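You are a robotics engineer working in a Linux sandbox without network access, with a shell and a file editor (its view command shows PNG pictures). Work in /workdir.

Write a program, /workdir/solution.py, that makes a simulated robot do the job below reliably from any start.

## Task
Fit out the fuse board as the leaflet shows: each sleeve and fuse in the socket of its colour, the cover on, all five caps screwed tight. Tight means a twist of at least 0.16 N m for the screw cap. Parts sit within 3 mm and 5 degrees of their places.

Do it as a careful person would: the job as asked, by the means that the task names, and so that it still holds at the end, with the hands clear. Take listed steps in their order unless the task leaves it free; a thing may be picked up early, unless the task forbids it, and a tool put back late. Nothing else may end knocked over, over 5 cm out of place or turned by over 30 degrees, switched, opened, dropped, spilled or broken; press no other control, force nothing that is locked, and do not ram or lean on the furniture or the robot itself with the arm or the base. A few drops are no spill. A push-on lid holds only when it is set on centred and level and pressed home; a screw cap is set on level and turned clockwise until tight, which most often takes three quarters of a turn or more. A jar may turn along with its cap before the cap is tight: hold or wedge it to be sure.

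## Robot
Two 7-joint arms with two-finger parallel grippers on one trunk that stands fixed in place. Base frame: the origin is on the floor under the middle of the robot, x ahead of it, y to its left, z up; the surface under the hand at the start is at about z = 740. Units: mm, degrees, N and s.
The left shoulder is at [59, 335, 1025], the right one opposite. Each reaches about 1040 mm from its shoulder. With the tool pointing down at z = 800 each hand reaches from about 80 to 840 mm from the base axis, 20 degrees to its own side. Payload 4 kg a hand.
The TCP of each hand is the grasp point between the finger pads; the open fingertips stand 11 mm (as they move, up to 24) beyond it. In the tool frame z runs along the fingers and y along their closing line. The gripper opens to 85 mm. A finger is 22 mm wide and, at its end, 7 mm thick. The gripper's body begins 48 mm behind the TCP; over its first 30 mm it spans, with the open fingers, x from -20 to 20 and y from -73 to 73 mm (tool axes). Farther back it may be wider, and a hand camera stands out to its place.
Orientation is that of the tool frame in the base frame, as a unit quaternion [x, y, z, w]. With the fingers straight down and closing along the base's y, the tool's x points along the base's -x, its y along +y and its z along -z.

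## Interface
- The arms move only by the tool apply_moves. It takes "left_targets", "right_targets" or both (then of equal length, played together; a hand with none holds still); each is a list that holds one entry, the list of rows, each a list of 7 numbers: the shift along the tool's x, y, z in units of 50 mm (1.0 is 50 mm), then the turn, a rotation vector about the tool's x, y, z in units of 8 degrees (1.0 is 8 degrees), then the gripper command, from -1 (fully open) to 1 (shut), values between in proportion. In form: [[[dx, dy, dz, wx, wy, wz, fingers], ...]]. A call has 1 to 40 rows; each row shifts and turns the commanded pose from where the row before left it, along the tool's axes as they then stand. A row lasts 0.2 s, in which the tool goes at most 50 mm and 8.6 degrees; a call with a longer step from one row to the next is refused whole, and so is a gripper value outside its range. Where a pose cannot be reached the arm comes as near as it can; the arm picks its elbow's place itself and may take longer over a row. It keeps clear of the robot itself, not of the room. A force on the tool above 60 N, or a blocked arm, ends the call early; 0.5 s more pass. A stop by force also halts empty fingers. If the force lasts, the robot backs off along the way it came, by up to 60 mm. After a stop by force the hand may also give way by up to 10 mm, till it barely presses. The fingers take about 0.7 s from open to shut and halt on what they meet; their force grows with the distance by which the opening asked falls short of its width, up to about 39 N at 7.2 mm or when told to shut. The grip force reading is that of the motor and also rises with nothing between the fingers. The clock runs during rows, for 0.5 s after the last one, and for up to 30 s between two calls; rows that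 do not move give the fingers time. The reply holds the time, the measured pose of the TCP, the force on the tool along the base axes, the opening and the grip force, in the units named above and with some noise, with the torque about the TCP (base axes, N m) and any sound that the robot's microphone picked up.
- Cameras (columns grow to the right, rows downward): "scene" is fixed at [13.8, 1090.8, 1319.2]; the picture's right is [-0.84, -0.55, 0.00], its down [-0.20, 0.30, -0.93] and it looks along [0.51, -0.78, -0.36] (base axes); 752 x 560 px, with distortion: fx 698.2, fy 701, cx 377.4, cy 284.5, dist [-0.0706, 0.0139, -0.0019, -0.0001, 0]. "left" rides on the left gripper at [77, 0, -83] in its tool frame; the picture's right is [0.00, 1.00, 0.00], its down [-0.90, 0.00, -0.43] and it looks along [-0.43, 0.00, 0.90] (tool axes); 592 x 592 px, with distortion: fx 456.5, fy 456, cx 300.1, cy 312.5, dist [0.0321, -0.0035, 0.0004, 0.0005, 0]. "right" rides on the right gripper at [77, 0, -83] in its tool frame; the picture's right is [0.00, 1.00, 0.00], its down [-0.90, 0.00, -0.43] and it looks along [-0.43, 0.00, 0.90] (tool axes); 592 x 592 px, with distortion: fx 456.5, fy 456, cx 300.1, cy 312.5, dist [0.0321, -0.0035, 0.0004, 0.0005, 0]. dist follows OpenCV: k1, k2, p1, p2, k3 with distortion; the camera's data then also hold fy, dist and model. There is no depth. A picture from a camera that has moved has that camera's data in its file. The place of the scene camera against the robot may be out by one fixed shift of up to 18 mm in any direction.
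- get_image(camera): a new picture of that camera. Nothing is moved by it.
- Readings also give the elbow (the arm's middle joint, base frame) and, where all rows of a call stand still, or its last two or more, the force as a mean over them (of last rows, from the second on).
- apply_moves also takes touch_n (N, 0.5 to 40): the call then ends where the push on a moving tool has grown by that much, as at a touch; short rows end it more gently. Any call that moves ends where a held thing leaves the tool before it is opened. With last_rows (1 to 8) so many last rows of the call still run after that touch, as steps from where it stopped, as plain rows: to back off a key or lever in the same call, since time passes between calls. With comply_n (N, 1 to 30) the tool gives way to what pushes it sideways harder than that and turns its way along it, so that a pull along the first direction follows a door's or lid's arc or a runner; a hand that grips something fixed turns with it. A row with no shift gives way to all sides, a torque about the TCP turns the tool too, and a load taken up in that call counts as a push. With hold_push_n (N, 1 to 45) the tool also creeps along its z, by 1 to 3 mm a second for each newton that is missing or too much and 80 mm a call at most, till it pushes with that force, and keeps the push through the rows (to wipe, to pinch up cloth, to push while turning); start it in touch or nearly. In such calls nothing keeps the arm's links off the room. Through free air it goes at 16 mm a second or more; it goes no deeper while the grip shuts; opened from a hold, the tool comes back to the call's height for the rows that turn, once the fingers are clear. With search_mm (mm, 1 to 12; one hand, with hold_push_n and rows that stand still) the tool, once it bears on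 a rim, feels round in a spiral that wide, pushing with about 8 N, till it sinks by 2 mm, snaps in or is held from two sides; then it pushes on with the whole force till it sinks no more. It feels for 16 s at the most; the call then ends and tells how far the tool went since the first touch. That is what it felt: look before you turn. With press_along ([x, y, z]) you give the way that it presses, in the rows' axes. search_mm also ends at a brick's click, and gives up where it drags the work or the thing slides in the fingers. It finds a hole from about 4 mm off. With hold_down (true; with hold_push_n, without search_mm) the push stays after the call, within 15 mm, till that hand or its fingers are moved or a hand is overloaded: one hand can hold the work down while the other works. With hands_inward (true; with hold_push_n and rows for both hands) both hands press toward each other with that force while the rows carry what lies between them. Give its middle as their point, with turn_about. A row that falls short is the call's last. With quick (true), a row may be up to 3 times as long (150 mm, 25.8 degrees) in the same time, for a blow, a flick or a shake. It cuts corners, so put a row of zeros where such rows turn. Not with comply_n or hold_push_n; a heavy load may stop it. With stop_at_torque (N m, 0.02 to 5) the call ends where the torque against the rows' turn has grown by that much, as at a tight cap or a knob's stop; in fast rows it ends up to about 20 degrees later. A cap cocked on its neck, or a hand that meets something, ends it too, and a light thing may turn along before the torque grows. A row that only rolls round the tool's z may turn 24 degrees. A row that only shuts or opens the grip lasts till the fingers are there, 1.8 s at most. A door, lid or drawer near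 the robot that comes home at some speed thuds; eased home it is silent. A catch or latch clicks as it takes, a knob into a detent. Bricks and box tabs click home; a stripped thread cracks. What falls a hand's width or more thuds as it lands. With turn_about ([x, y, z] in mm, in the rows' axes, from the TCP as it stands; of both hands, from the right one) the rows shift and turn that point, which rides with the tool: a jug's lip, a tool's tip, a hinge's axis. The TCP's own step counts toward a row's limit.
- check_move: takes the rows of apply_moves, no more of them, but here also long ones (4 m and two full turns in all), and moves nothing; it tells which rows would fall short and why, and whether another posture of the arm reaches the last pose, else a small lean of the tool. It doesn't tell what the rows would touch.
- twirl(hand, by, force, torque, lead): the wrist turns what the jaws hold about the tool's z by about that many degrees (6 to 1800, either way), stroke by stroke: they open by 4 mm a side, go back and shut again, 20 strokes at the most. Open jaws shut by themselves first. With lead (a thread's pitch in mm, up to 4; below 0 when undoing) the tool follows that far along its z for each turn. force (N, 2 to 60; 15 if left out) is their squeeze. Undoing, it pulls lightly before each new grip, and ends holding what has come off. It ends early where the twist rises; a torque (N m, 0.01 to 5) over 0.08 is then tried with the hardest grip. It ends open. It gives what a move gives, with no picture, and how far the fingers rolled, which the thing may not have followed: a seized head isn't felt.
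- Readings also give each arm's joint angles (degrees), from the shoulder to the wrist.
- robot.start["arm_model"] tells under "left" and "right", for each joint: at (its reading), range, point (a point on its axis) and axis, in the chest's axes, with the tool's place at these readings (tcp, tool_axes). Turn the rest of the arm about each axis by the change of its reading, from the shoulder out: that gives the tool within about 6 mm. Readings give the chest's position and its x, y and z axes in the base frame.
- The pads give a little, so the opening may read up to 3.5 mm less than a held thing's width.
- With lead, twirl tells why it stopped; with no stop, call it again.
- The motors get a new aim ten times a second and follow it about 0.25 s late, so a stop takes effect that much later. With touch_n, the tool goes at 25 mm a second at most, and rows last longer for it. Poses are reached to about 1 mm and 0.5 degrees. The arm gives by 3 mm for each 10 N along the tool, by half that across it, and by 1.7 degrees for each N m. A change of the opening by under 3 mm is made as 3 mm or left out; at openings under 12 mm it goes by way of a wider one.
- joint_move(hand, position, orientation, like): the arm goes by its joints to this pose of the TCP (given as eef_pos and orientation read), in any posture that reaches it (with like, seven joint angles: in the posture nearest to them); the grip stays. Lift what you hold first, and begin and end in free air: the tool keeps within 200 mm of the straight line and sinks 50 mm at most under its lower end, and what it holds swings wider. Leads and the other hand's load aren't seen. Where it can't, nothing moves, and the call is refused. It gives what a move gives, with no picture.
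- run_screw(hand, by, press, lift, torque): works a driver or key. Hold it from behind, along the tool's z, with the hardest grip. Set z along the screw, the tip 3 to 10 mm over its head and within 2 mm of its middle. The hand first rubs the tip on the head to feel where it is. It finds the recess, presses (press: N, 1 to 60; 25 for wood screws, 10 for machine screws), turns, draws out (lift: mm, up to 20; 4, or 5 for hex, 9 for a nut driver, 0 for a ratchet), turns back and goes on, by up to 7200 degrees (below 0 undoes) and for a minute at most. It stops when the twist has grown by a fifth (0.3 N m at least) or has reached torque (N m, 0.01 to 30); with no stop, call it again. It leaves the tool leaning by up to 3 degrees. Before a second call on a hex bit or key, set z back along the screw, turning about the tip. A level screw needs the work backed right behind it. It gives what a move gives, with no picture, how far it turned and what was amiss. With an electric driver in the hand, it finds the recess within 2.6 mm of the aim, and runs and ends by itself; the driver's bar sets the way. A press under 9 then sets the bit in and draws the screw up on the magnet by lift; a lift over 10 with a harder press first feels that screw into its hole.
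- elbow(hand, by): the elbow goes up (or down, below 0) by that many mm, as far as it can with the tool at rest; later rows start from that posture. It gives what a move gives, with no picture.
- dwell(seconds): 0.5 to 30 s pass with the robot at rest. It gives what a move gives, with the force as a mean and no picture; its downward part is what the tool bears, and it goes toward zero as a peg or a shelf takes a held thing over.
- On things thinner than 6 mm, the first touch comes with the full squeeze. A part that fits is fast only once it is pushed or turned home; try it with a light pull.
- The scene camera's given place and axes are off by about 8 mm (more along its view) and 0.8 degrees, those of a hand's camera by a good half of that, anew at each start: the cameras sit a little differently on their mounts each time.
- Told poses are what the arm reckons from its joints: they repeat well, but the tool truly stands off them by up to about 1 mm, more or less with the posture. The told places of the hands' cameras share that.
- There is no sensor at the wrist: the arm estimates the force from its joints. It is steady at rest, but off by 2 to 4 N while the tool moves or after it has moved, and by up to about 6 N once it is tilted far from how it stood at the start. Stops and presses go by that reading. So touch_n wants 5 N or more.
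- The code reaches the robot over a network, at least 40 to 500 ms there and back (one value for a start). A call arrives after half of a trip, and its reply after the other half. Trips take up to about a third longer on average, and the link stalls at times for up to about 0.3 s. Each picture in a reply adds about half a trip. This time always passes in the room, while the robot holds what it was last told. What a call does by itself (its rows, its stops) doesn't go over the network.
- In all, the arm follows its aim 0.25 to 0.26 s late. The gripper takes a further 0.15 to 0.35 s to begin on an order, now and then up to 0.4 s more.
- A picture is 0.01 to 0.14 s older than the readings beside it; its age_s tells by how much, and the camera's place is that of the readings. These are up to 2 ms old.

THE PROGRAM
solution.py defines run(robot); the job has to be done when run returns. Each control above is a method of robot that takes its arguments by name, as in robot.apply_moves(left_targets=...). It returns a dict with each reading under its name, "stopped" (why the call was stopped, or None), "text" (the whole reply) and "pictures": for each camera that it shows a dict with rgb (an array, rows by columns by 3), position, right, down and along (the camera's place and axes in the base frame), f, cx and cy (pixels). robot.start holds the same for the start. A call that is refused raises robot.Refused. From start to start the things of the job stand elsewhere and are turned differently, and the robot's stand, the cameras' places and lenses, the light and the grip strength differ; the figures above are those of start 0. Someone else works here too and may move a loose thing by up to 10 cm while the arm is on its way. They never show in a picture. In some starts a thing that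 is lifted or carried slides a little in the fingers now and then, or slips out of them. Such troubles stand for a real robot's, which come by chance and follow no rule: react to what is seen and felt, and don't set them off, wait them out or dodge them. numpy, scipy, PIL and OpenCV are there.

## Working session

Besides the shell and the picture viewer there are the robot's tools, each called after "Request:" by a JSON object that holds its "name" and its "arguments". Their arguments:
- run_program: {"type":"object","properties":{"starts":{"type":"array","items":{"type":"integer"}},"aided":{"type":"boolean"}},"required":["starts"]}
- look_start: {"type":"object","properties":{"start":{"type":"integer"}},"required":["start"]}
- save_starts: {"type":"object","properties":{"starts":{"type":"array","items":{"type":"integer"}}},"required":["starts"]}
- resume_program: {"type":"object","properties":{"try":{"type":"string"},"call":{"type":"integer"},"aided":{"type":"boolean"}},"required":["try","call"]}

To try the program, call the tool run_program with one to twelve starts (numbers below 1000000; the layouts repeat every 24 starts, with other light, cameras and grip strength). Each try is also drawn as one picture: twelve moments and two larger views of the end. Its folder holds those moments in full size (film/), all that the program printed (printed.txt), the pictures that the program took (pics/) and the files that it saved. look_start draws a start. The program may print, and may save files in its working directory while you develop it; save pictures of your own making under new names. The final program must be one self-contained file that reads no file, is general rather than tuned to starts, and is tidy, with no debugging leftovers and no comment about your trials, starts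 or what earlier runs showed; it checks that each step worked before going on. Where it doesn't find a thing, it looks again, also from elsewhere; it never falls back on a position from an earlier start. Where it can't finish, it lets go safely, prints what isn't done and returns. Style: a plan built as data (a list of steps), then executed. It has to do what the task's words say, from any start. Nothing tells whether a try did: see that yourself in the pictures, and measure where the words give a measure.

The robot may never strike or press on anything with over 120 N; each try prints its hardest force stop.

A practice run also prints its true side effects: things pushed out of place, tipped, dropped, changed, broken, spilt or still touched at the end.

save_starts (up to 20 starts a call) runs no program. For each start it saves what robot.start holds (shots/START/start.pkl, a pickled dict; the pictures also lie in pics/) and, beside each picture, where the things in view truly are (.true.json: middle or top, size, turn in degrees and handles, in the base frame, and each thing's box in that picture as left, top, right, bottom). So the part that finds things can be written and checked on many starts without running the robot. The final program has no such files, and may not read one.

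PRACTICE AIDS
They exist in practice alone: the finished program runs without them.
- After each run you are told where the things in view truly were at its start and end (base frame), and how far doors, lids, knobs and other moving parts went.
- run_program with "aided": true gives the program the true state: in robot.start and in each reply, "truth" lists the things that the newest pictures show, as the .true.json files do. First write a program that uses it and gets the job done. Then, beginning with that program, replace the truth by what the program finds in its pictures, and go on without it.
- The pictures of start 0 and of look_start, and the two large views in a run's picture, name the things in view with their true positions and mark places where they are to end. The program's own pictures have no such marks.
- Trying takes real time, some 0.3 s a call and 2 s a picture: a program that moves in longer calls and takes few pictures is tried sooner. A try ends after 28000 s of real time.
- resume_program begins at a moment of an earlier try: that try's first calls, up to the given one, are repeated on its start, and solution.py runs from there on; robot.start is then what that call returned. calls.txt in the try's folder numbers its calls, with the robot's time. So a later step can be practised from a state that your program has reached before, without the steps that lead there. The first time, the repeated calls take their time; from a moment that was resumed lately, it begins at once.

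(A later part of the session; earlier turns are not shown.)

Request:
{"name": "run_program", "arguments": {"starts": [0,1,2,3,4,5,6,7,8,9,10,11], "aided": true}}

```text
start 0: the program ran to its end; ended at 114 s after 44 calls; force stops 0; side effects: none; picture: runs/017_start0/film.png
truly, at the start (base frame, mm): fuse cover middle [759.0, -223.0, 752.0], turned -89.0 degrees; green gauge sleeve middle [481.0, -51.0, 749.0], turned 137.0 degrees; six amp fuse middle [771.0, 126.0, 765.0], turned 173.0 degrees; red gauge sleeve middle [574.0, 411.0, 749.0], turned -102.0 degrees; ten amp fuse middle [515.0, 66.0, 765.0], turned -32.0 degrees; grey gauge sleeve middle [681.0, 154.0, 749.0], turned 119.0 degrees; sixteen amp fuse middle [772.0, -35.0, 765.0], turned 137.0 degrees; blue gauge sleeve middle [690.0, 270.0, 749.0], turned -72.0 degrees; twenty amp fuse middle [443.0, 80.0, 765.0], turned -103.0 degrees; yellow gauge sleeve middle [898.0, 311.0, 749.0], turned 99.0 degrees; twenty-five amp fuse middle [618.0, 286.0, 765.0], turned -104.0 degrees; screw cap middle [567.0, -400.0, 757.0], turned -168.0 degrees; screw cap middle [450.0, -233.0, 757.0], turned 156.0 degrees; screw cap middle [636.0, -310.0, 757.0], turned -111.0 degrees; screw cap middle [575.0, -214.0, 757.0], turned -71.0 degrees; screw cap middle [757.0, -502.0, 757.0], turned -119.0 degrees
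truly, at the end (base frame, mm): fuse cover middle [759.0, -223.0, 752.0], turned -89.0 degrees; green gauge sleeve middle [481.0, -51.0, 749.0], turned 137.0 degrees; six amp fuse middle [771.0, 126.0, 765.0], turned 173.0 degrees; red gauge sleeve middle [574.0, 411.0, 749.0], turned -102.0 degrees; ten amp fuse middle [515.0, 66.0, 765.0], turned -32.0 degrees; grey gauge sleeve middle [681.0, 154.0, 749.0], turned 119.0 degrees; sixteen amp fuse middle [772.0, -35.0, 765.0], turned 137.0 degrees; blue gauge sleeve middle [690.0, 270.0, 749.0], turned -72.0 degrees; twenty amp fuse middle [443.0, 80.0, 765.0], turned -103.0 degrees; yellow gauge sleeve middle [898.0, 311.0, 749.0], turned 99.0 degrees; twenty-five amp fuse middle [618.0, 286.0, 765.0], turned -104.0 degrees; screw cap middle [567.0, -400.0, 757.0], turned -168.0 degrees; screw cap middle [450.0, -233.0, 757.0], turned 156.0 degrees; screw cap middle [636.0, -310.0, 757.0], turned -111.0 degrees; screw cap middle [575.0, -214.0, 757.0], turned -71.0 degrees; screw cap middle [757.0, -502.0, 757.0], turned -119.0 degrees
[648.83, -29.64, -0.01] [0.18, 0.08, -1.49] [-0.18, -0.08, -0.09]

start 1: the program ran to its end; ended at 118 s after 44 calls; force stops 0; side effects: none; picture: runs/017_start1/film.png
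truly, at the start (base frame, mm): fuse cover middle [690.0, 50.0, 752.0], turned -90.0 degrees; green gauge sleeve middle [547.0, 597.0, 749.0], turned 26.0 degrees; six amp fuse middle [766.0, 355.0, 765.0], turned -60.0 degrees; red gauge sleeve middle [559.0, 454.0, 749.0], turned -174.0 degrees; ten amp fuse middle [635.0, 344.0, 765.0], turned -142.0 degrees; grey gauge sleeve middle [607.0, 293.0, 749.0], turned 36.0 degrees; sixteen amp fuse middle [733.0, 601.0, 765.0], turned -161.0 degrees; blue gauge sleeve middle [460.0, 384.0, 749.0], turned 78.0 degrees; twenty amp fuse middle [444.0, 299.0, 765.0], turned -38.0 degrees; yellow gauge sleeve middle [636.0, 460.0, 749.0], turned 73.0 degrees; twenty-five amp fuse middle [503.0, 399.0, 765.0], turned -125.0 degrees; screw cap middle [628.0, -180.0, 757.0], turned 150.0 degrees; screw cap middle [824.0, -162.0, 757.0], turned 129.0 degrees; screw cap middle [421.0, -198.0, 757.0], turned -146.0 degrees; screw cap middle [485.0, -203.0, 757.0], turned -49.0 degrees; screw cap middle [785.0, -14.0, 757.0], turned 28.0 degrees
truly, at the end (base frame, mm): fuse cover middle [690.0, 50.0, 752.0], turned -90.0 degrees; green gauge sleeve middle [547.0, 597.0, 749.0], turned 26.0 degrees; six amp fuse middle [766.0, 355.0, 765.0], turned -60.0 degrees; red gauge sleeve middle [559.0, 454.0, 749.0], turned -174.0 degrees; ten amp fuse middle [635.0, 344.0, 765.0], turned -142.0 degrees; grey gauge sleeve middle [607.0, 293.0, 749.0], turned 36.0 degrees; sixteen amp fuse middle [733.0, 601.0, 765.0], turned -161.0 degrees; blue gauge sleeve middle [460.0, 384.0, 749.0], turned 78.0 degrees; twenty amp fuse middle [444.0, 299.0, 765.0], turned -38.0 degrees; yellow gauge sleeve middle [636.0, 460.0, 749.0], turned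 73.0 degrees; twenty-five amp fuse middle [503.0, 399.0, 765.0], turned -125.0 degrees; screw cap middle [628.0, -180.0, 757.0], turned 150.0 degrees; screw cap middle [824.0, -162.0, 757.0], turned 129.0 degrees; screw cap middle [421.0, -198.0, 757.0], turned -146.0 degrees; screw cap middle [485.0, -203.0, 757.0], turned -49.0 degrees; screw cap middle [785.0, -14.0, 757.0], turned 28.0 degrees
[598.31, 70.64, 0.1] [-0.24, -0.28, -1.22] [0.24, 0.28, 1.02]

start 2: the program ran to its end; ended at 136 s after 44 calls; force stops 0; side effects: none; picture: runs/017_start2/film.png
truly, at the start (base frame, mm): fuse cover middle [387.0, -154.0, 752.0], turned 97.0 degrees; green gauge sleeve middle [656.0, 327.0, 749.0], turned 24.0 degrees; six amp fuse middle [604.0, 341.0, 765.0], turned 91.0 degrees; red gauge sleeve middle [787.0, 23.0, 749.0], turned -5.0 degrees; ten amp fuse middle [633.0, 180.0, 765.0], turned 3.0 degrees; grey gauge sleeve middle [553.0, 251.0, 749.0], turned -20.0 degrees; sixteen amp fuse middle [708.0, -136.0, 765.0], turned 50.0 degrees; blue gauge sleeve middle [569.0, 142.0, 749.0], turned 136.0 degrees; twenty amp fuse middle [808.0, 177.0, 765.0], turned -175.0 degrees; yellow gauge sleeve middle [590.0, 451.0, 749.0], turned -132.0 degrees; twenty-five amp fuse middle [794.0, 338.0, 750.0], turned 88.0 degrees; screw cap middle [763.0, -252.0, 757.0], turned 26.0 degrees; screw cap middle [725.0, -443.0, 757.0], turned -41.0 degrees; screw cap middle [783.0, -339.0, 757.0], turned 141.0 degrees; screw cap middle [514.0, -333.0, 757.0], turned -44.0 degrees; screw cap middle [733.0, -76.0, 757.0], turned -72.0 degrees
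truly, at the end (base frame, mm): fuse cover middle [387.0, -154.0, 752.0], turned 97.0 degrees; green gauge sleeve middle [656.0, 327.0, 749.0], turned 24.0 degrees; six amp fuse middle [604.0, 341.0, 765.0], turned 91.0 degrees; red gauge sleeve middle [787.0, 23.0, 749.0], turned -5.0 degrees; ten amp fuse middle [633.0, 180.0, 765.0], turned 3.0 degrees; grey gauge sleeve middle [553.0, 251.0, 749.0], turned -20.0 degrees; sixteen amp fuse middle [708.0, -136.0, 765.0], turned 50.0 degrees; blue gauge sleeve middle [569.0, 142.0, 749.0], turned 136.0 degrees; twenty amp fuse middle [808.0, 177.0, 765.0], turned -175.0 degrees; yellow gauge sleeve middle [590.0, 451.0, 749.0], turned -132.0 degrees; twenty-five amp fuse middle [794.0, 338.0, 750.0], turned 88.0 degrees; screw cap middle [763.0, -252.0, 757.0], turned 26.0 degrees; screw cap middle [725.0, -443.0, 757.0], turned -41.0 degrees; screw cap middle [783.0, -339.0, 757.0], turned 141.0 degrees; screw cap middle [514.0, -333.0, 757.0], turned -44.0 degrees; screw cap middle [733.0, -76.0, 757.0], turned -72.0 degrees
[598.67, -80.11, -0.1] [-0.21, -0.32, -0.19] [0.21, 0.32, 0.03]

start 3: the program ran to its end; ended at 127 s after 44 calls; force stops 0; side effects: none; picture: runs/017_start3/film.png
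truly, at the start (base frame, mm): fuse cover middle [707.0, -92.0, 752.0], turned -91.0 degrees; green gauge sleeve middle [777.0, 158.0, 749.0], turned -48.0 degrees; six amp fuse middle [463.0, 129.0, 765.0], turned -124.0 degrees; red gauge sleeve middle [430.0, -37.0, 749.0], turned 132.0 degrees; ten amp fuse middle [382.0, 75.0, 765.0], turned -114.0 degrees; grey gauge sleeve middle [846.0, 279.0, 749.0], turned 116.0 degrees; sixteen amp fuse middle [512.0, 378.0, 765.0], turned -165.0 degrees; blue gauge sleeve middle [408.0, 254.0, 749.0], turned 147.0 degrees; twenty amp fuse middle [832.0, 230.0, 765.0], turned 90.0 degrees; yellow gauge sleeve middle [704.0, 456.0, 749.0], turned 157.0 degrees; twenty-five amp fuse middle [603.0, 168.0, 765.0], turned 32.0 degrees; screw cap middle [862.0, -488.0, 757.0], turned -105.0 degrees; screw cap middle [607.0, -355.0, 757.0], turned -151.0 degrees; screw cap middle [839.0, -415.0, 757.0], turned -51.0 degrees; screw cap middle [431.0, -222.0, 757.0], turned 97.0 degrees; screw cap middle [697.0, -511.0, 757.0], turned -149.0 degrees
truly, at the end (base frame, mm): fuse cover middle [707.0, -92.0, 752.0], turned -91.0 degrees; green gauge sleeve middle [777.0, 158.0, 749.0], turned -48.0 degrees; six amp fuse middle [463.0, 129.0, 765.0], turned -124.0 degrees; red gauge sleeve middle [430.0, -37.0, 749.0], turned 132.0 degrees; ten amp fuse middle [382.0, 75.0, 765.0], turned -114.0 degrees; grey gauge sleeve middle [846.0, 279.0, 749.0], turned 116.0 degrees; sixteen amp fuse middle [512.0, 378.0, 765.0], turned -165.0 degrees; blue gauge sleeve middle [408.0, 254.0, 749.0], turned 147.0 degrees; twenty amp fuse middle [832.0, 230.0, 765.0], turned 90.0 degrees; yellow gauge sleeve middle [704.0, 456.0, 749.0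], turned 157.0 degrees; twenty-five amp fuse middle [603.0, 168.0, 765.0], turned 32.0 degrees; screw cap middle [862.0, -488.0, 757.0], turned -105.0 degrees; screw cap middle [607.0, -355.0, 757.0], turned -151.0 degrees; screw cap middle [839.0, -415.0, 757.0], turned -51.0 degrees; screw cap middle [431.0, -222.0, 757.0], turned 97.0 degrees; screw cap middle [697.0, -511.0, 757.0], turned -149.0 degrees
[597.25, -79.46, 0.23] [-0.44, 0.59, -3.19] [0.44, -0.59, -0.93]

start 4: the program ran to its end; ended at 106 s after 44 calls; force stops 0; side effects: none; picture: runs/017_start4/film.png
truly, at the start (base frame, mm): fuse cover middle [748.0, 31.0, 752.0], turned -93.0 degrees; green gauge sleeve middle [768.0, 311.0, 749.0], turned -137.0 degrees; six amp fuse middle [652.0, -33.0, 765.0], turned 40.0 degrees; red gauge sleeve middle [478.0, 287.0, 749.0], turned -109.0 degrees; ten amp fuse middle [579.0, 315.0, 765.0], turned -97.0 degrees; grey gauge sleeve middle [613.0, 381.0, 749.0], turned 71.0 degrees; sixteen amp fuse middle [610.0, 464.0, 765.0], turned 43.0 degrees; blue gauge sleeve middle [613.0, 247.0, 749.0], turned 48.0 degrees; twenty amp fuse middle [468.0, 233.0, 765.0], turned -15.0 degrees; yellow gauge sleeve middle [461.0, 343.0, 749.0], turned 168.0 degrees; twenty-five amp fuse middle [776.0, 465.0, 765.0], turned 93.0 degrees; screw cap middle [654.0, -266.0, 757.0], turned 104.0 degrees; screw cap middle [372.0, -149.0, 757.0], turned 12.0 degrees; screw cap middle [396.0, -298.0, 757.0], turned 104.0 degrees; screw cap middle [768.0, -201.0, 757.0], turned 148.0 degrees; screw cap middle [729.0, -367.0, 757.0], turned -147.0 degrees
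truly, at the end (base frame, mm): fuse cover middle [748.0, 31.0, 752.0], turned -93.0 degrees; green gauge sleeve middle [768.0, 311.0, 749.0], turned -137.0 degrees; six amp fuse middle [652.0, -33.0, 765.0], turned 40.0 degrees; red gauge sleeve middle [478.0, 287.0, 749.0], turned -109.0 degrees; ten amp fuse middle [579.0, 315.0, 765.0], turned -97.0 degrees; grey gauge sleeve middle [613.0, 381.0, 749.0], turned 71.0 degrees; sixteen amp fuse middle [610.0, 464.0, 765.0], turned 43.0 degrees; blue gauge sleeve middle [613.0, 247.0, 749.0], turned 48.0 degrees; twenty amp fuse middle [468.0, 233.0, 765.0], turned -15.0 degrees; yellow gauge sleeve middle [461.0, 343.0, 749.0], turned 168.0 degrees; twenty-five amp fuse middle [776.0, 465.0, 765.0], turned 93.0 degrees; screw cap middle [654.0, -266.0, 757.0], turned 104.0 degrees; screw cap middle [372.0, -149.0, 757.0], turned 12.0 degrees; screw cap middle [396.0, -298.0, 757.0], turned 104.0 degrees; screw cap middle [768.0, -201.0, 757.0], turned 148.0 degrees; screw cap middle [729.0, -367.0, 757.0], turned -147.0 degrees
[597.81, 19.61, -0.06] [-0.1, 0.16, 0.65] [0.1, -0.16, -0.99]

start 5: the program ran to its end; ended at 145 s after 44 calls; force stops 0; side effects: none; picture: runs/017_start5/film.png
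truly, at the start (base frame, mm): fuse cover middle [700.0, -100.0, 752.0], turned -86.0 degrees; green gauge sleeve middle [635.0, 174.0, 749.0], turned 149.0 degrees; six amp fuse middle [582.0, 189.0, 765.0], turned 70.0 degrees; red gauge sleeve middle [820.0, 243.0, 749.0], turned -87.0 degrees; ten amp fuse middle [650.0, 363.0, 765.0], turned 98.0 degrees; grey gauge sleeve middle [418.0, -26.0, 749.0], turned -72.0 degrees; sixteen amp fuse middle [776.0, 64.0, 765.0], turned 72.0 degrees; blue gauge sleeve middle [445.0, 160.0, 749.0], turned -168.0 degrees; twenty amp fuse middle [767.0, -200.0, 765.0], turned 44.0 degrees; yellow gauge sleeve middle [485.0, 229.0, 749.0], turned -21.0 degrees; twenty-five amp fuse middle [491.0, 181.0, 765.0], turned 85.0 degrees; screw cap middle [597.0, -356.0, 757.0], turned -65.0 degrees; screw cap middle [483.0, -228.0, 757.0], turned 82.0 degrees; screw cap middle [450.0, -311.0, 757.0], turned -31.0 degrees; screw cap middle [436.0, -116.0, 757.0], turned 39.0 degrees; screw cap middle [567.0, -448.0, 757.0], turned 0.0 degrees
truly, at the end (base frame, mm): fuse cover middle [700.0, -100.0, 752.0], turned -86.0 degrees; green gauge sleeve middle [635.0, 174.0, 749.0], turned 149.0 degrees; six amp fuse middle [582.0, 189.0, 765.0], turned 70.0 degrees; ten amp fuse middle [650.0, 363.0, 765.0], turned 98.0 degrees; grey gauge sleeve middle [418.0, -26.0, 749.0], turned -72.0 degrees; sixteen amp fuse middle [776.0, 64.0, 765.0], turned 72.0 degrees; blue gauge sleeve middle [445.0, 160.0, 749.0], turned -168.0 degrees; twenty amp fuse middle [767.0, -200.0, 765.0], turned 44.0 degrees; yellow gauge sleeve middle [485.0, 229.0, 749.0], turned -21.0 degrees; twenty-five amp fuse middle [491.0, 181.0, 765.0], turned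 85.0 degrees; screw cap middle [597.0, -356.0, 757.0], turned -65.0 degrees; screw cap middle [483.0, -228.0, 757.0], turned 82.0 degrees; screw cap middle [450.0, -311.0, 757.0], turned -31.0 degrees; screw cap middle [436.0, -116.0, 757.0], turned 39.0 degrees; screw cap middle [567.0, -448.0, 757.0], turned 0.0 degrees
[598.3, -79.55, 0.05] [-0.65, -0.17, -0.05] [0.65, 0.17, 0.03]

start 6: the program ran to its end; ended at 115 s after 44 calls; force stops 0; side effects: none; picture: runs/017_start6/film.png
truly, at the start (base frame, mm): fuse cover middle [710.0, 22.0, 752.0], turned -91.0 degrees; green gauge sleeve middle [926.0, 284.0, 749.0], turned 77.0 degrees; six amp fuse middle [455.0, 132.0, 765.0], turned -129.0 degrees; red gauge sleeve middle [637.0, 437.0, 749.0], turned 28.0 degrees; ten amp fuse middle [766.0, 253.0, 765.0], turned 113.0 degrees; grey gauge sleeve middle [774.0, 4.0, 749.0], turned 159.0 degrees; sixteen amp fuse middle [549.0, 295.0, 765.0], turned -100.0 degrees; blue gauge sleeve middle [599.0, 301.0, 749.0], turned -66.0 degrees; twenty amp fuse middle [627.0, 371.0, 765.0], turned -131.0 degrees; yellow gauge sleeve middle [769.0, 354.0, 749.0], turned 101.0 degrees; twenty-five amp fuse middle [645.0, 263.0, 765.0], turned 40.0 degrees; screw cap middle [442.0, -164.0, 757.0], turned 59.0 degrees; screw cap middle [701.0, -191.0, 757.0], turned 137.0 degrees; screw cap middle [574.0, -422.0, 757.0], turned 1.0 degrees; screw cap middle [479.0, -239.0, 757.0], turned 101.0 degrees; screw cap middle [601.0, -271.0, 757.0], turned -138.0 degrees
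truly, at the end (base frame, mm): fuse cover middle [710.0, 22.0, 752.0], turned -91.0 degrees; green gauge sleeve middle [926.0, 284.0, 749.0], turned 77.0 degrees; six amp fuse middle [455.0, 132.0, 765.0], turned -129.0 degrees; red gauge sleeve middle [637.0, 437.0, 749.0], turned 28.0 degrees; ten amp fuse middle [766.0, 253.0, 765.0], turned 113.0 degrees; grey gauge sleeve middle [774.0, 4.0, 749.0], turned 159.0 degrees; sixteen amp fuse middle [549.0, 295.0, 765.0], turned -100.0 degrees; blue gauge sleeve middle [599.0, 301.0, 749.0], turned -66.0 degrees; twenty amp fuse middle [627.0, 371.0, 765.0], turned -131.0 degrees; yellow gauge sleeve middle [769.0, 354.0, 749.0], turned 101.0 degrees; twenty-five amp fuse middle [645.0, 263.0, 765.0], turned 40.0 degrees; screw cap middle [442.0, -164.0, 757.0], turned 59.0 degrees; screw cap middle [701.0, -191.0, 757.0], turned 137.0 degrees; screw cap middle [574.0, -422.0, 757.0], turned 1.0 degrees; screw cap middle [479.0, -239.0, 757.0], turned 101.0 degrees; screw cap middle [601.0, -271.0, 757.0], turned -138.0 degrees
[598.42, 19.5, 0.05] [-0.22, 0.33, -2.08] [0.22, -0.33, -4.81]

start 7: the program ran to its end; ended at 101 s after 44 calls; force stops 0; side effects: none; picture: runs/017_start7/film.png
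truly, at the start (base frame, mm): fuse cover middle [776.0, 93.0, 752.0], turned 83.0 degrees; green gauge sleeve middle [499.0, 148.0, 749.0], turned -100.0 degrees; six amp fuse middle [410.0, 341.0, 765.0], turned 122.0 degrees; red gauge sleeve middle [824.0, 393.0, 749.0], turned 167.0 degrees; ten amp fuse middle [474.0, 354.0, 765.0], turned 116.0 degrees; grey gauge sleeve middle [781.0, 515.0, 749.0], turned -164.0 degrees; sixteen amp fuse middle [624.0, 368.0, 765.0], turned 62.0 degrees; blue gauge sleeve middle [556.0, 512.0, 749.0], turned -153.0 degrees; twenty amp fuse middle [608.0, 465.0, 765.0], turned 4.0 degrees; yellow gauge sleeve middle [508.0, 470.0, 749.0], turned -161.0 degrees; twenty-five amp fuse middle [680.0, 107.0, 765.0], turned -70.0 degrees; screw cap middle [458.0, -44.0, 757.0], turned 14.0 degrees; screw cap middle [469.0, 58.0, 757.0], turned -165.0 degrees; screw cap middle [476.0, -154.0, 757.0], turned -87.0 degrees; screw cap middle [593.0, -158.0, 757.0], turned 126.0 degrees; screw cap middle [697.0, -130.0, 757.0], turned -46.0 degrees
truly, at the end (base frame, mm): fuse cover middle [776.0, 93.0, 752.0], turned 83.0 degrees; green gauge sleeve middle [499.0, 148.0, 749.0], turned -100.0 degrees; six amp fuse middle [410.0, 341.0, 765.0], turned 122.0 degrees; red gauge sleeve middle [824.0, 393.0, 749.0], turned 167.0 degrees; ten amp fuse middle [474.0, 354.0, 765.0], turned 116.0 degrees; grey gauge sleeve middle [781.0, 515.0, 749.0], turned -164.0 degrees; sixteen amp fuse middle [624.0, 368.0, 765.0], turned 62.0 degrees; blue gauge sleeve middle [556.0, 512.0, 749.0], turned -153.0 degrees; twenty amp fuse middle [608.0, 465.0, 765.0], turned 4.0 degrees; yellow gauge sleeve middle [508.0, 470.0, 749.0], turned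 -161.0 degrees; twenty-five amp fuse middle [680.0, 107.0, 765.0], turned -70.0 degrees; screw cap middle [458.0, -44.0, 757.0], turned 14.0 degrees; screw cap middle [469.0, 58.0, 757.0], turned -165.0 degrees; screw cap middle [476.0, -154.0, 757.0], turned -87.0 degrees; screw cap middle [593.0, -158.0, 757.0], turned 126.0 degrees; screw cap middle [697.0, -130.0, 757.0], turned -46.0 degrees
[598.45, 120.06, 0.15] [-0.53, -0.28, -0.0] [0.53, 0.29, 3.33]

start 8: the program ran to its end; ended at 104 s after 44 calls; force stops 0; side effects: none; picture: runs/017_start8/film.png
truly, at the start (base frame, mm): fuse cover middle [764.0, 85.0, 752.0], turned -75.0 degrees; green gauge sleeve middle [507.0, 475.0, 749.0], turned 86.0 degrees; six amp fuse middle [468.0, 233.0, 765.0], turned -25.0 degrees; red gauge sleeve middle [683.0, 498.0, 749.0], turned -167.0 degrees; ten amp fuse middle [656.0, 339.0, 765.0], turned 37.0 degrees; grey gauge sleeve middle [576.0, 316.0, 749.0], turned -36.0 degrees; sixteen amp fuse middle [502.0, 178.0, 765.0], turned 161.0 degrees; blue gauge sleeve middle [927.0, 391.0, 749.0], turned -9.0 degrees; twenty amp fuse middle [837.0, 329.0, 765.0], turned 34.0 degrees; yellow gauge sleeve middle [412.0, 232.0, 749.0], turned -160.0 degrees; twenty-five amp fuse middle [908.0, 457.0, 765.0], turned 1.0 degrees; screw cap middle [516.0, 27.0, 757.0], turned -180.0 degrees; screw cap middle [612.0, -321.0, 757.0], turned -87.0 degrees; screw cap middle [759.0, -160.0, 757.0], turned -7.0 degrees; screw cap middle [622.0, -228.0, 757.0], turned -54.0 degrees; screw cap middle [623.0, -150.0, 757.0], turned -79.0 degrees
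truly, at the end (base frame, mm): fuse cover middle [764.0, 85.0, 752.0], turned -75.0 degrees; green gauge sleeve middle [507.0, 475.0, 749.0], turned 86.0 degrees; six amp fuse middle [468.0, 233.0, 765.0], turned -25.0 degrees; red gauge sleeve middle [683.0, 498.0, 749.0], turned -167.0 degrees; ten amp fuse middle [656.0, 339.0, 765.0], turned 37.0 degrees; grey gauge sleeve middle [576.0, 316.0, 749.0], turned -36.0 degrees; sixteen amp fuse middle [502.0, 178.0, 765.0], turned 161.0 degrees; blue gauge sleeve middle [927.0, 391.0, 749.0], turned -9.0 degrees; twenty amp fuse middle [837.0, 329.0, 765.0], turned 34.0 degrees; yellow gauge sleeve middle [412.0, 232.0, 749.0], turned -160.0 degrees; twenty-five amp fuse middle [908.0, 457.0, 765.0], turned 1.0 degrees; screw cap middle [516.0, 27.0, 757.0], turned -180.0 degrees; screw cap middle [612.0, -321.0, 757.0], turned -87.0 degrees; screw cap middle [622.0, -228.0, 757.0], turned -54.0 degrees; screw cap middle [623.0, -150.0, 757.0], turned -79.0 degrees; fuse holder middle [760.0, 385.0, 751.0], turned -90.0 degrees
[648.24, 70.27, 0.02] [-0.06, -0.04, -0.83] [0.06, 0.04, -0.75]

start 9: the program did not end by itself; ended at 95 s after 44 calls; force stops 0; side effects: none; picture: runs/017_start9/film.png
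truly, at the start (base frame, mm): fuse cover middle [702.0, 118.0, 752.0], turned -90.0 degrees; green gauge sleeve middle [776.0, 275.0, 749.0], turned 125.0 degrees; six amp fuse middle [768.0, 231.0, 765.0], turned 94.0 degrees; red gauge sleeve middle [768.0, 319.0, 749.0], turned -1.0 degrees; ten amp fuse middle [582.0, 342.0, 765.0], turned -119.0 degrees; grey gauge sleeve middle [474.0, 185.0, 749.0], turned -107.0 degrees; sixteen amp fuse middle [792.0, 15.0, 765.0], turned 106.0 degrees; blue gauge sleeve middle [434.0, 464.0, 749.0], turned -143.0 degrees; twenty amp fuse middle [420.0, 163.0, 765.0], turned -6.0 degrees; yellow gauge sleeve middle [597.0, 420.0, 749.0], turned -99.0 degrees; twenty-five amp fuse middle [437.0, 413.0, 765.0], turned -148.0 degrees; screw cap middle [720.0, -220.0, 757.0], turned -21.0 degrees; screw cap middle [470.0, -209.0, 757.0], turned -38.0 degrees; screw cap middle [750.0, -93.0, 757.0], turned -113.0 degrees; screw cap middle [584.0, -245.0, 757.0], turned 106.0 degrees; screw cap middle [689.0, -328.0, 757.0], turned -110.0 degrees
truly, at the end (base frame, mm): fuse cover middle [702.0, 118.0, 752.0], turned -90.0 degrees; green gauge sleeve middle [776.0, 275.0, 749.0], turned 125.0 degrees; six amp fuse middle [768.0, 231.0, 765.0], turned 94.0 degrees; red gauge sleeve middle [768.0, 319.0, 749.0], turned -1.0 degrees; ten amp fuse middle [582.0, 342.0, 765.0], turned -119.0 degrees; grey gauge sleeve middle [474.0, 185.0, 749.0], turned -107.0 degrees; sixteen amp fuse middle [792.0, 15.0, 765.0], turned 106.0 degrees; blue gauge sleeve middle [434.0, 464.0, 749.0], turned -143.0 degrees; twenty amp fuse middle [420.0, 163.0, 765.0], turned -6.0 degrees; yellow gauge sleeve middle [597.0, 420.0, 749.0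], turned -99.0 degrees; twenty-five amp fuse middle [437.0, 413.0, 765.0], turned -148.0 degrees; screw cap middle [470.0, -209.0, 757.0], turned -38.0 degrees; screw cap middle [750.0, -93.0, 757.0], turned -113.0 degrees; screw cap middle [584.0, -245.0, 757.0], turned 106.0 degrees; fuse holder middle [710.0, 435.0, 751.0], turned -90.0 degrees

start 10: the program did not end by itself; ended at 97 s after 44 calls; force stops 0; side effects: none; picture: runs/017_start10/film.png
truly, at the start (base frame, mm): fuse cover middle [764.0, -61.0, 752.0], turned -84.0 degrees; green gauge sleeve middle [472.0, 101.0, 749.0], turned 162.0 degrees; six amp fuse middle [902.0, 403.0, 765.0], turned -120.0 degrees; red gauge sleeve middle [663.0, 234.0, 749.0], turned -40.0 degrees; ten amp fuse middle [623.0, 143.0, 765.0], turned -77.0 degrees; grey gauge sleeve middle [436.0, -12.0, 749.0], turned -73.0 degrees; sixteen amp fuse middle [847.0, 223.0, 765.0], turned 112.0 degrees; blue gauge sleeve middle [410.0, 117.0, 749.0], turned -77.0 degrees; twenty amp fuse middle [662.0, 277.0, 765.0], turned -1.0 degrees; yellow gauge sleeve middle [605.0, 235.0, 749.0], turned -84.0 degrees; twenty-five amp fuse middle [522.0, 135.0, 765.0], turned -56.0 degrees; screw cap middle [537.0, -48.0, 757.0], turned -17.0 degrees; screw cap middle [501.0, -184.0, 757.0], turned -1.0 degrees; screw cap middle [686.0, -386.0, 757.0], turned 12.0 degrees; screw cap middle [751.0, -445.0, 757.0], turned -132.0 degrees; screw cap middle [525.0, -456.0, 757.0], turned -140.0 degrees
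truly, at the end (base frame, mm): fuse cover middle [764.0, -61.0, 752.0], turned -84.0 degrees; green gauge sleeve middle [472.0, 101.0, 749.0], turned 162.0 degrees; six amp fuse middle [902.0, 403.0, 765.0], turned -120.0 degrees; red gauge sleeve middle [663.0, 234.0, 749.0], turned -40.0 degrees; ten amp fuse middle [623.0, 143.0, 765.0], turned -77.0 degrees; grey gauge sleeve middle [436.0, -12.0, 749.0], turned -73.0 degrees; sixteen amp fuse middle [847.0, 223.0, 765.0], turned 112.0 degrees; blue gauge sleeve middle [410.0, 117.0, 749.0], turned -77.0 degrees; twenty amp fuse middle [662.0, 277.0, 765.0], turned -1.0 degrees; yellow gauge sleeve middle [605.0, 235.0, 749.0], turned -84.0 degrees; twenty-five amp fuse middle [522.0, 135.0, 765.0], turned -56.0 degrees; screw cap middle [537.0, -48.0, 757.0], turned -17.0 degrees; screw cap middle [501.0, -184.0, 757.0], turned -1.0 degrees; screw cap middle [686.0, -386.0, 757.0], turned 12.0 degrees; screw cap middle [751.0, -445.0, 757.0], turned -132.0 degrees; screw cap middle [525.0, -456.0, 757.0], turned -140.0 degrees

start 11: the program ran to its end; ended at 101 s after 44 calls; force stops 0; side effects: none; picture: runs/017_start11/film.png
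truly, at the start (base frame, mm): fuse cover middle [708.0, -51.0, 752.0], turned -93.0 degrees; green gauge sleeve middle [634.0, 261.0, 749.0], turned -26.0 degrees; six amp fuse middle [747.0, 162.0, 765.0], turned -42.0 degrees; red gauge sleeve middle [798.0, 417.0, 749.0], turned -4.0 degrees; ten amp fuse middle [432.0, 168.0, 765.0], turned 171.0 degrees; grey gauge sleeve middle [641.0, 214.0, 749.0], turned 30.0 degrees; sixteen amp fuse middle [566.0, 254.0, 765.0], turned -135.0 degrees; blue gauge sleeve middle [784.0, 248.0, 749.0], turned 114.0 degrees; twenty amp fuse middle [686.0, 173.0, 765.0], turned -161.0 degrees; yellow gauge sleeve middle [591.0, 383.0, 749.0], turned 62.0 degrees; twenty-five amp fuse middle [857.0, 294.0, 765.0], turned -56.0 degrees; screw cap middle [800.0, -291.0, 757.0], turned 147.0 degrees; screw cap middle [616.0, -432.0, 757.0], turned -79.0 degrees; screw cap middle [516.0, -269.0, 757.0], turned 46.0 degrees; screw cap middle [481.0, -154.0, 757.0], turned 167.0 degrees; screw cap middle [647.0, -346.0, 757.0], turned 67.0 degrees
truly, at the end (base frame, mm): fuse cover middle [708.0, -51.0, 752.0], turned -93.0 degrees; green gauge sleeve middle [634.0, 261.0, 749.0], turned -26.0 degrees; six amp fuse middle [747.0, 162.0, 765.0], turned -42.0 degrees; red gauge sleeve middle [798.0, 417.0, 749.0], turned -4.0 degrees; ten amp fuse middle [432.0, 168.0, 765.0], turned 171.0 degrees; grey gauge sleeve middle [641.0, 214.0, 749.0], turned 30.0 degrees; sixteen amp fuse middle [566.0, 254.0, 765.0], turned -135.0 degrees; blue gauge sleeve middle [784.0, 248.0, 749.0], turned 114.0 degrees; twenty amp fuse middle [686.0, 173.0, 765.0], turned -161.0 degrees; yellow gauge sleeve middle [591.0, 383.0, 749.0], turned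 62.0 degrees; twenty-five amp fuse middle [857.0, 294.0, 765.0], turned -56.0 degrees; screw cap middle [800.0, -291.0, 757.0], turned 147.0 degrees; screw cap middle [616.0, -432.0, 757.0], turned -79.0 degrees; screw cap middle [516.0, -269.0, 757.0], turned 46.0 degrees; screw cap middle [481.0, -154.0, 757.0], turned 167.0 degrees; screw cap middle [647.0, -346.0, 757.0], turned 67.0 degrees
[597.7, 19.55, 0.01] [-0.12, 0.59, -1.47] [0.12, -0.59, -1.12]
```

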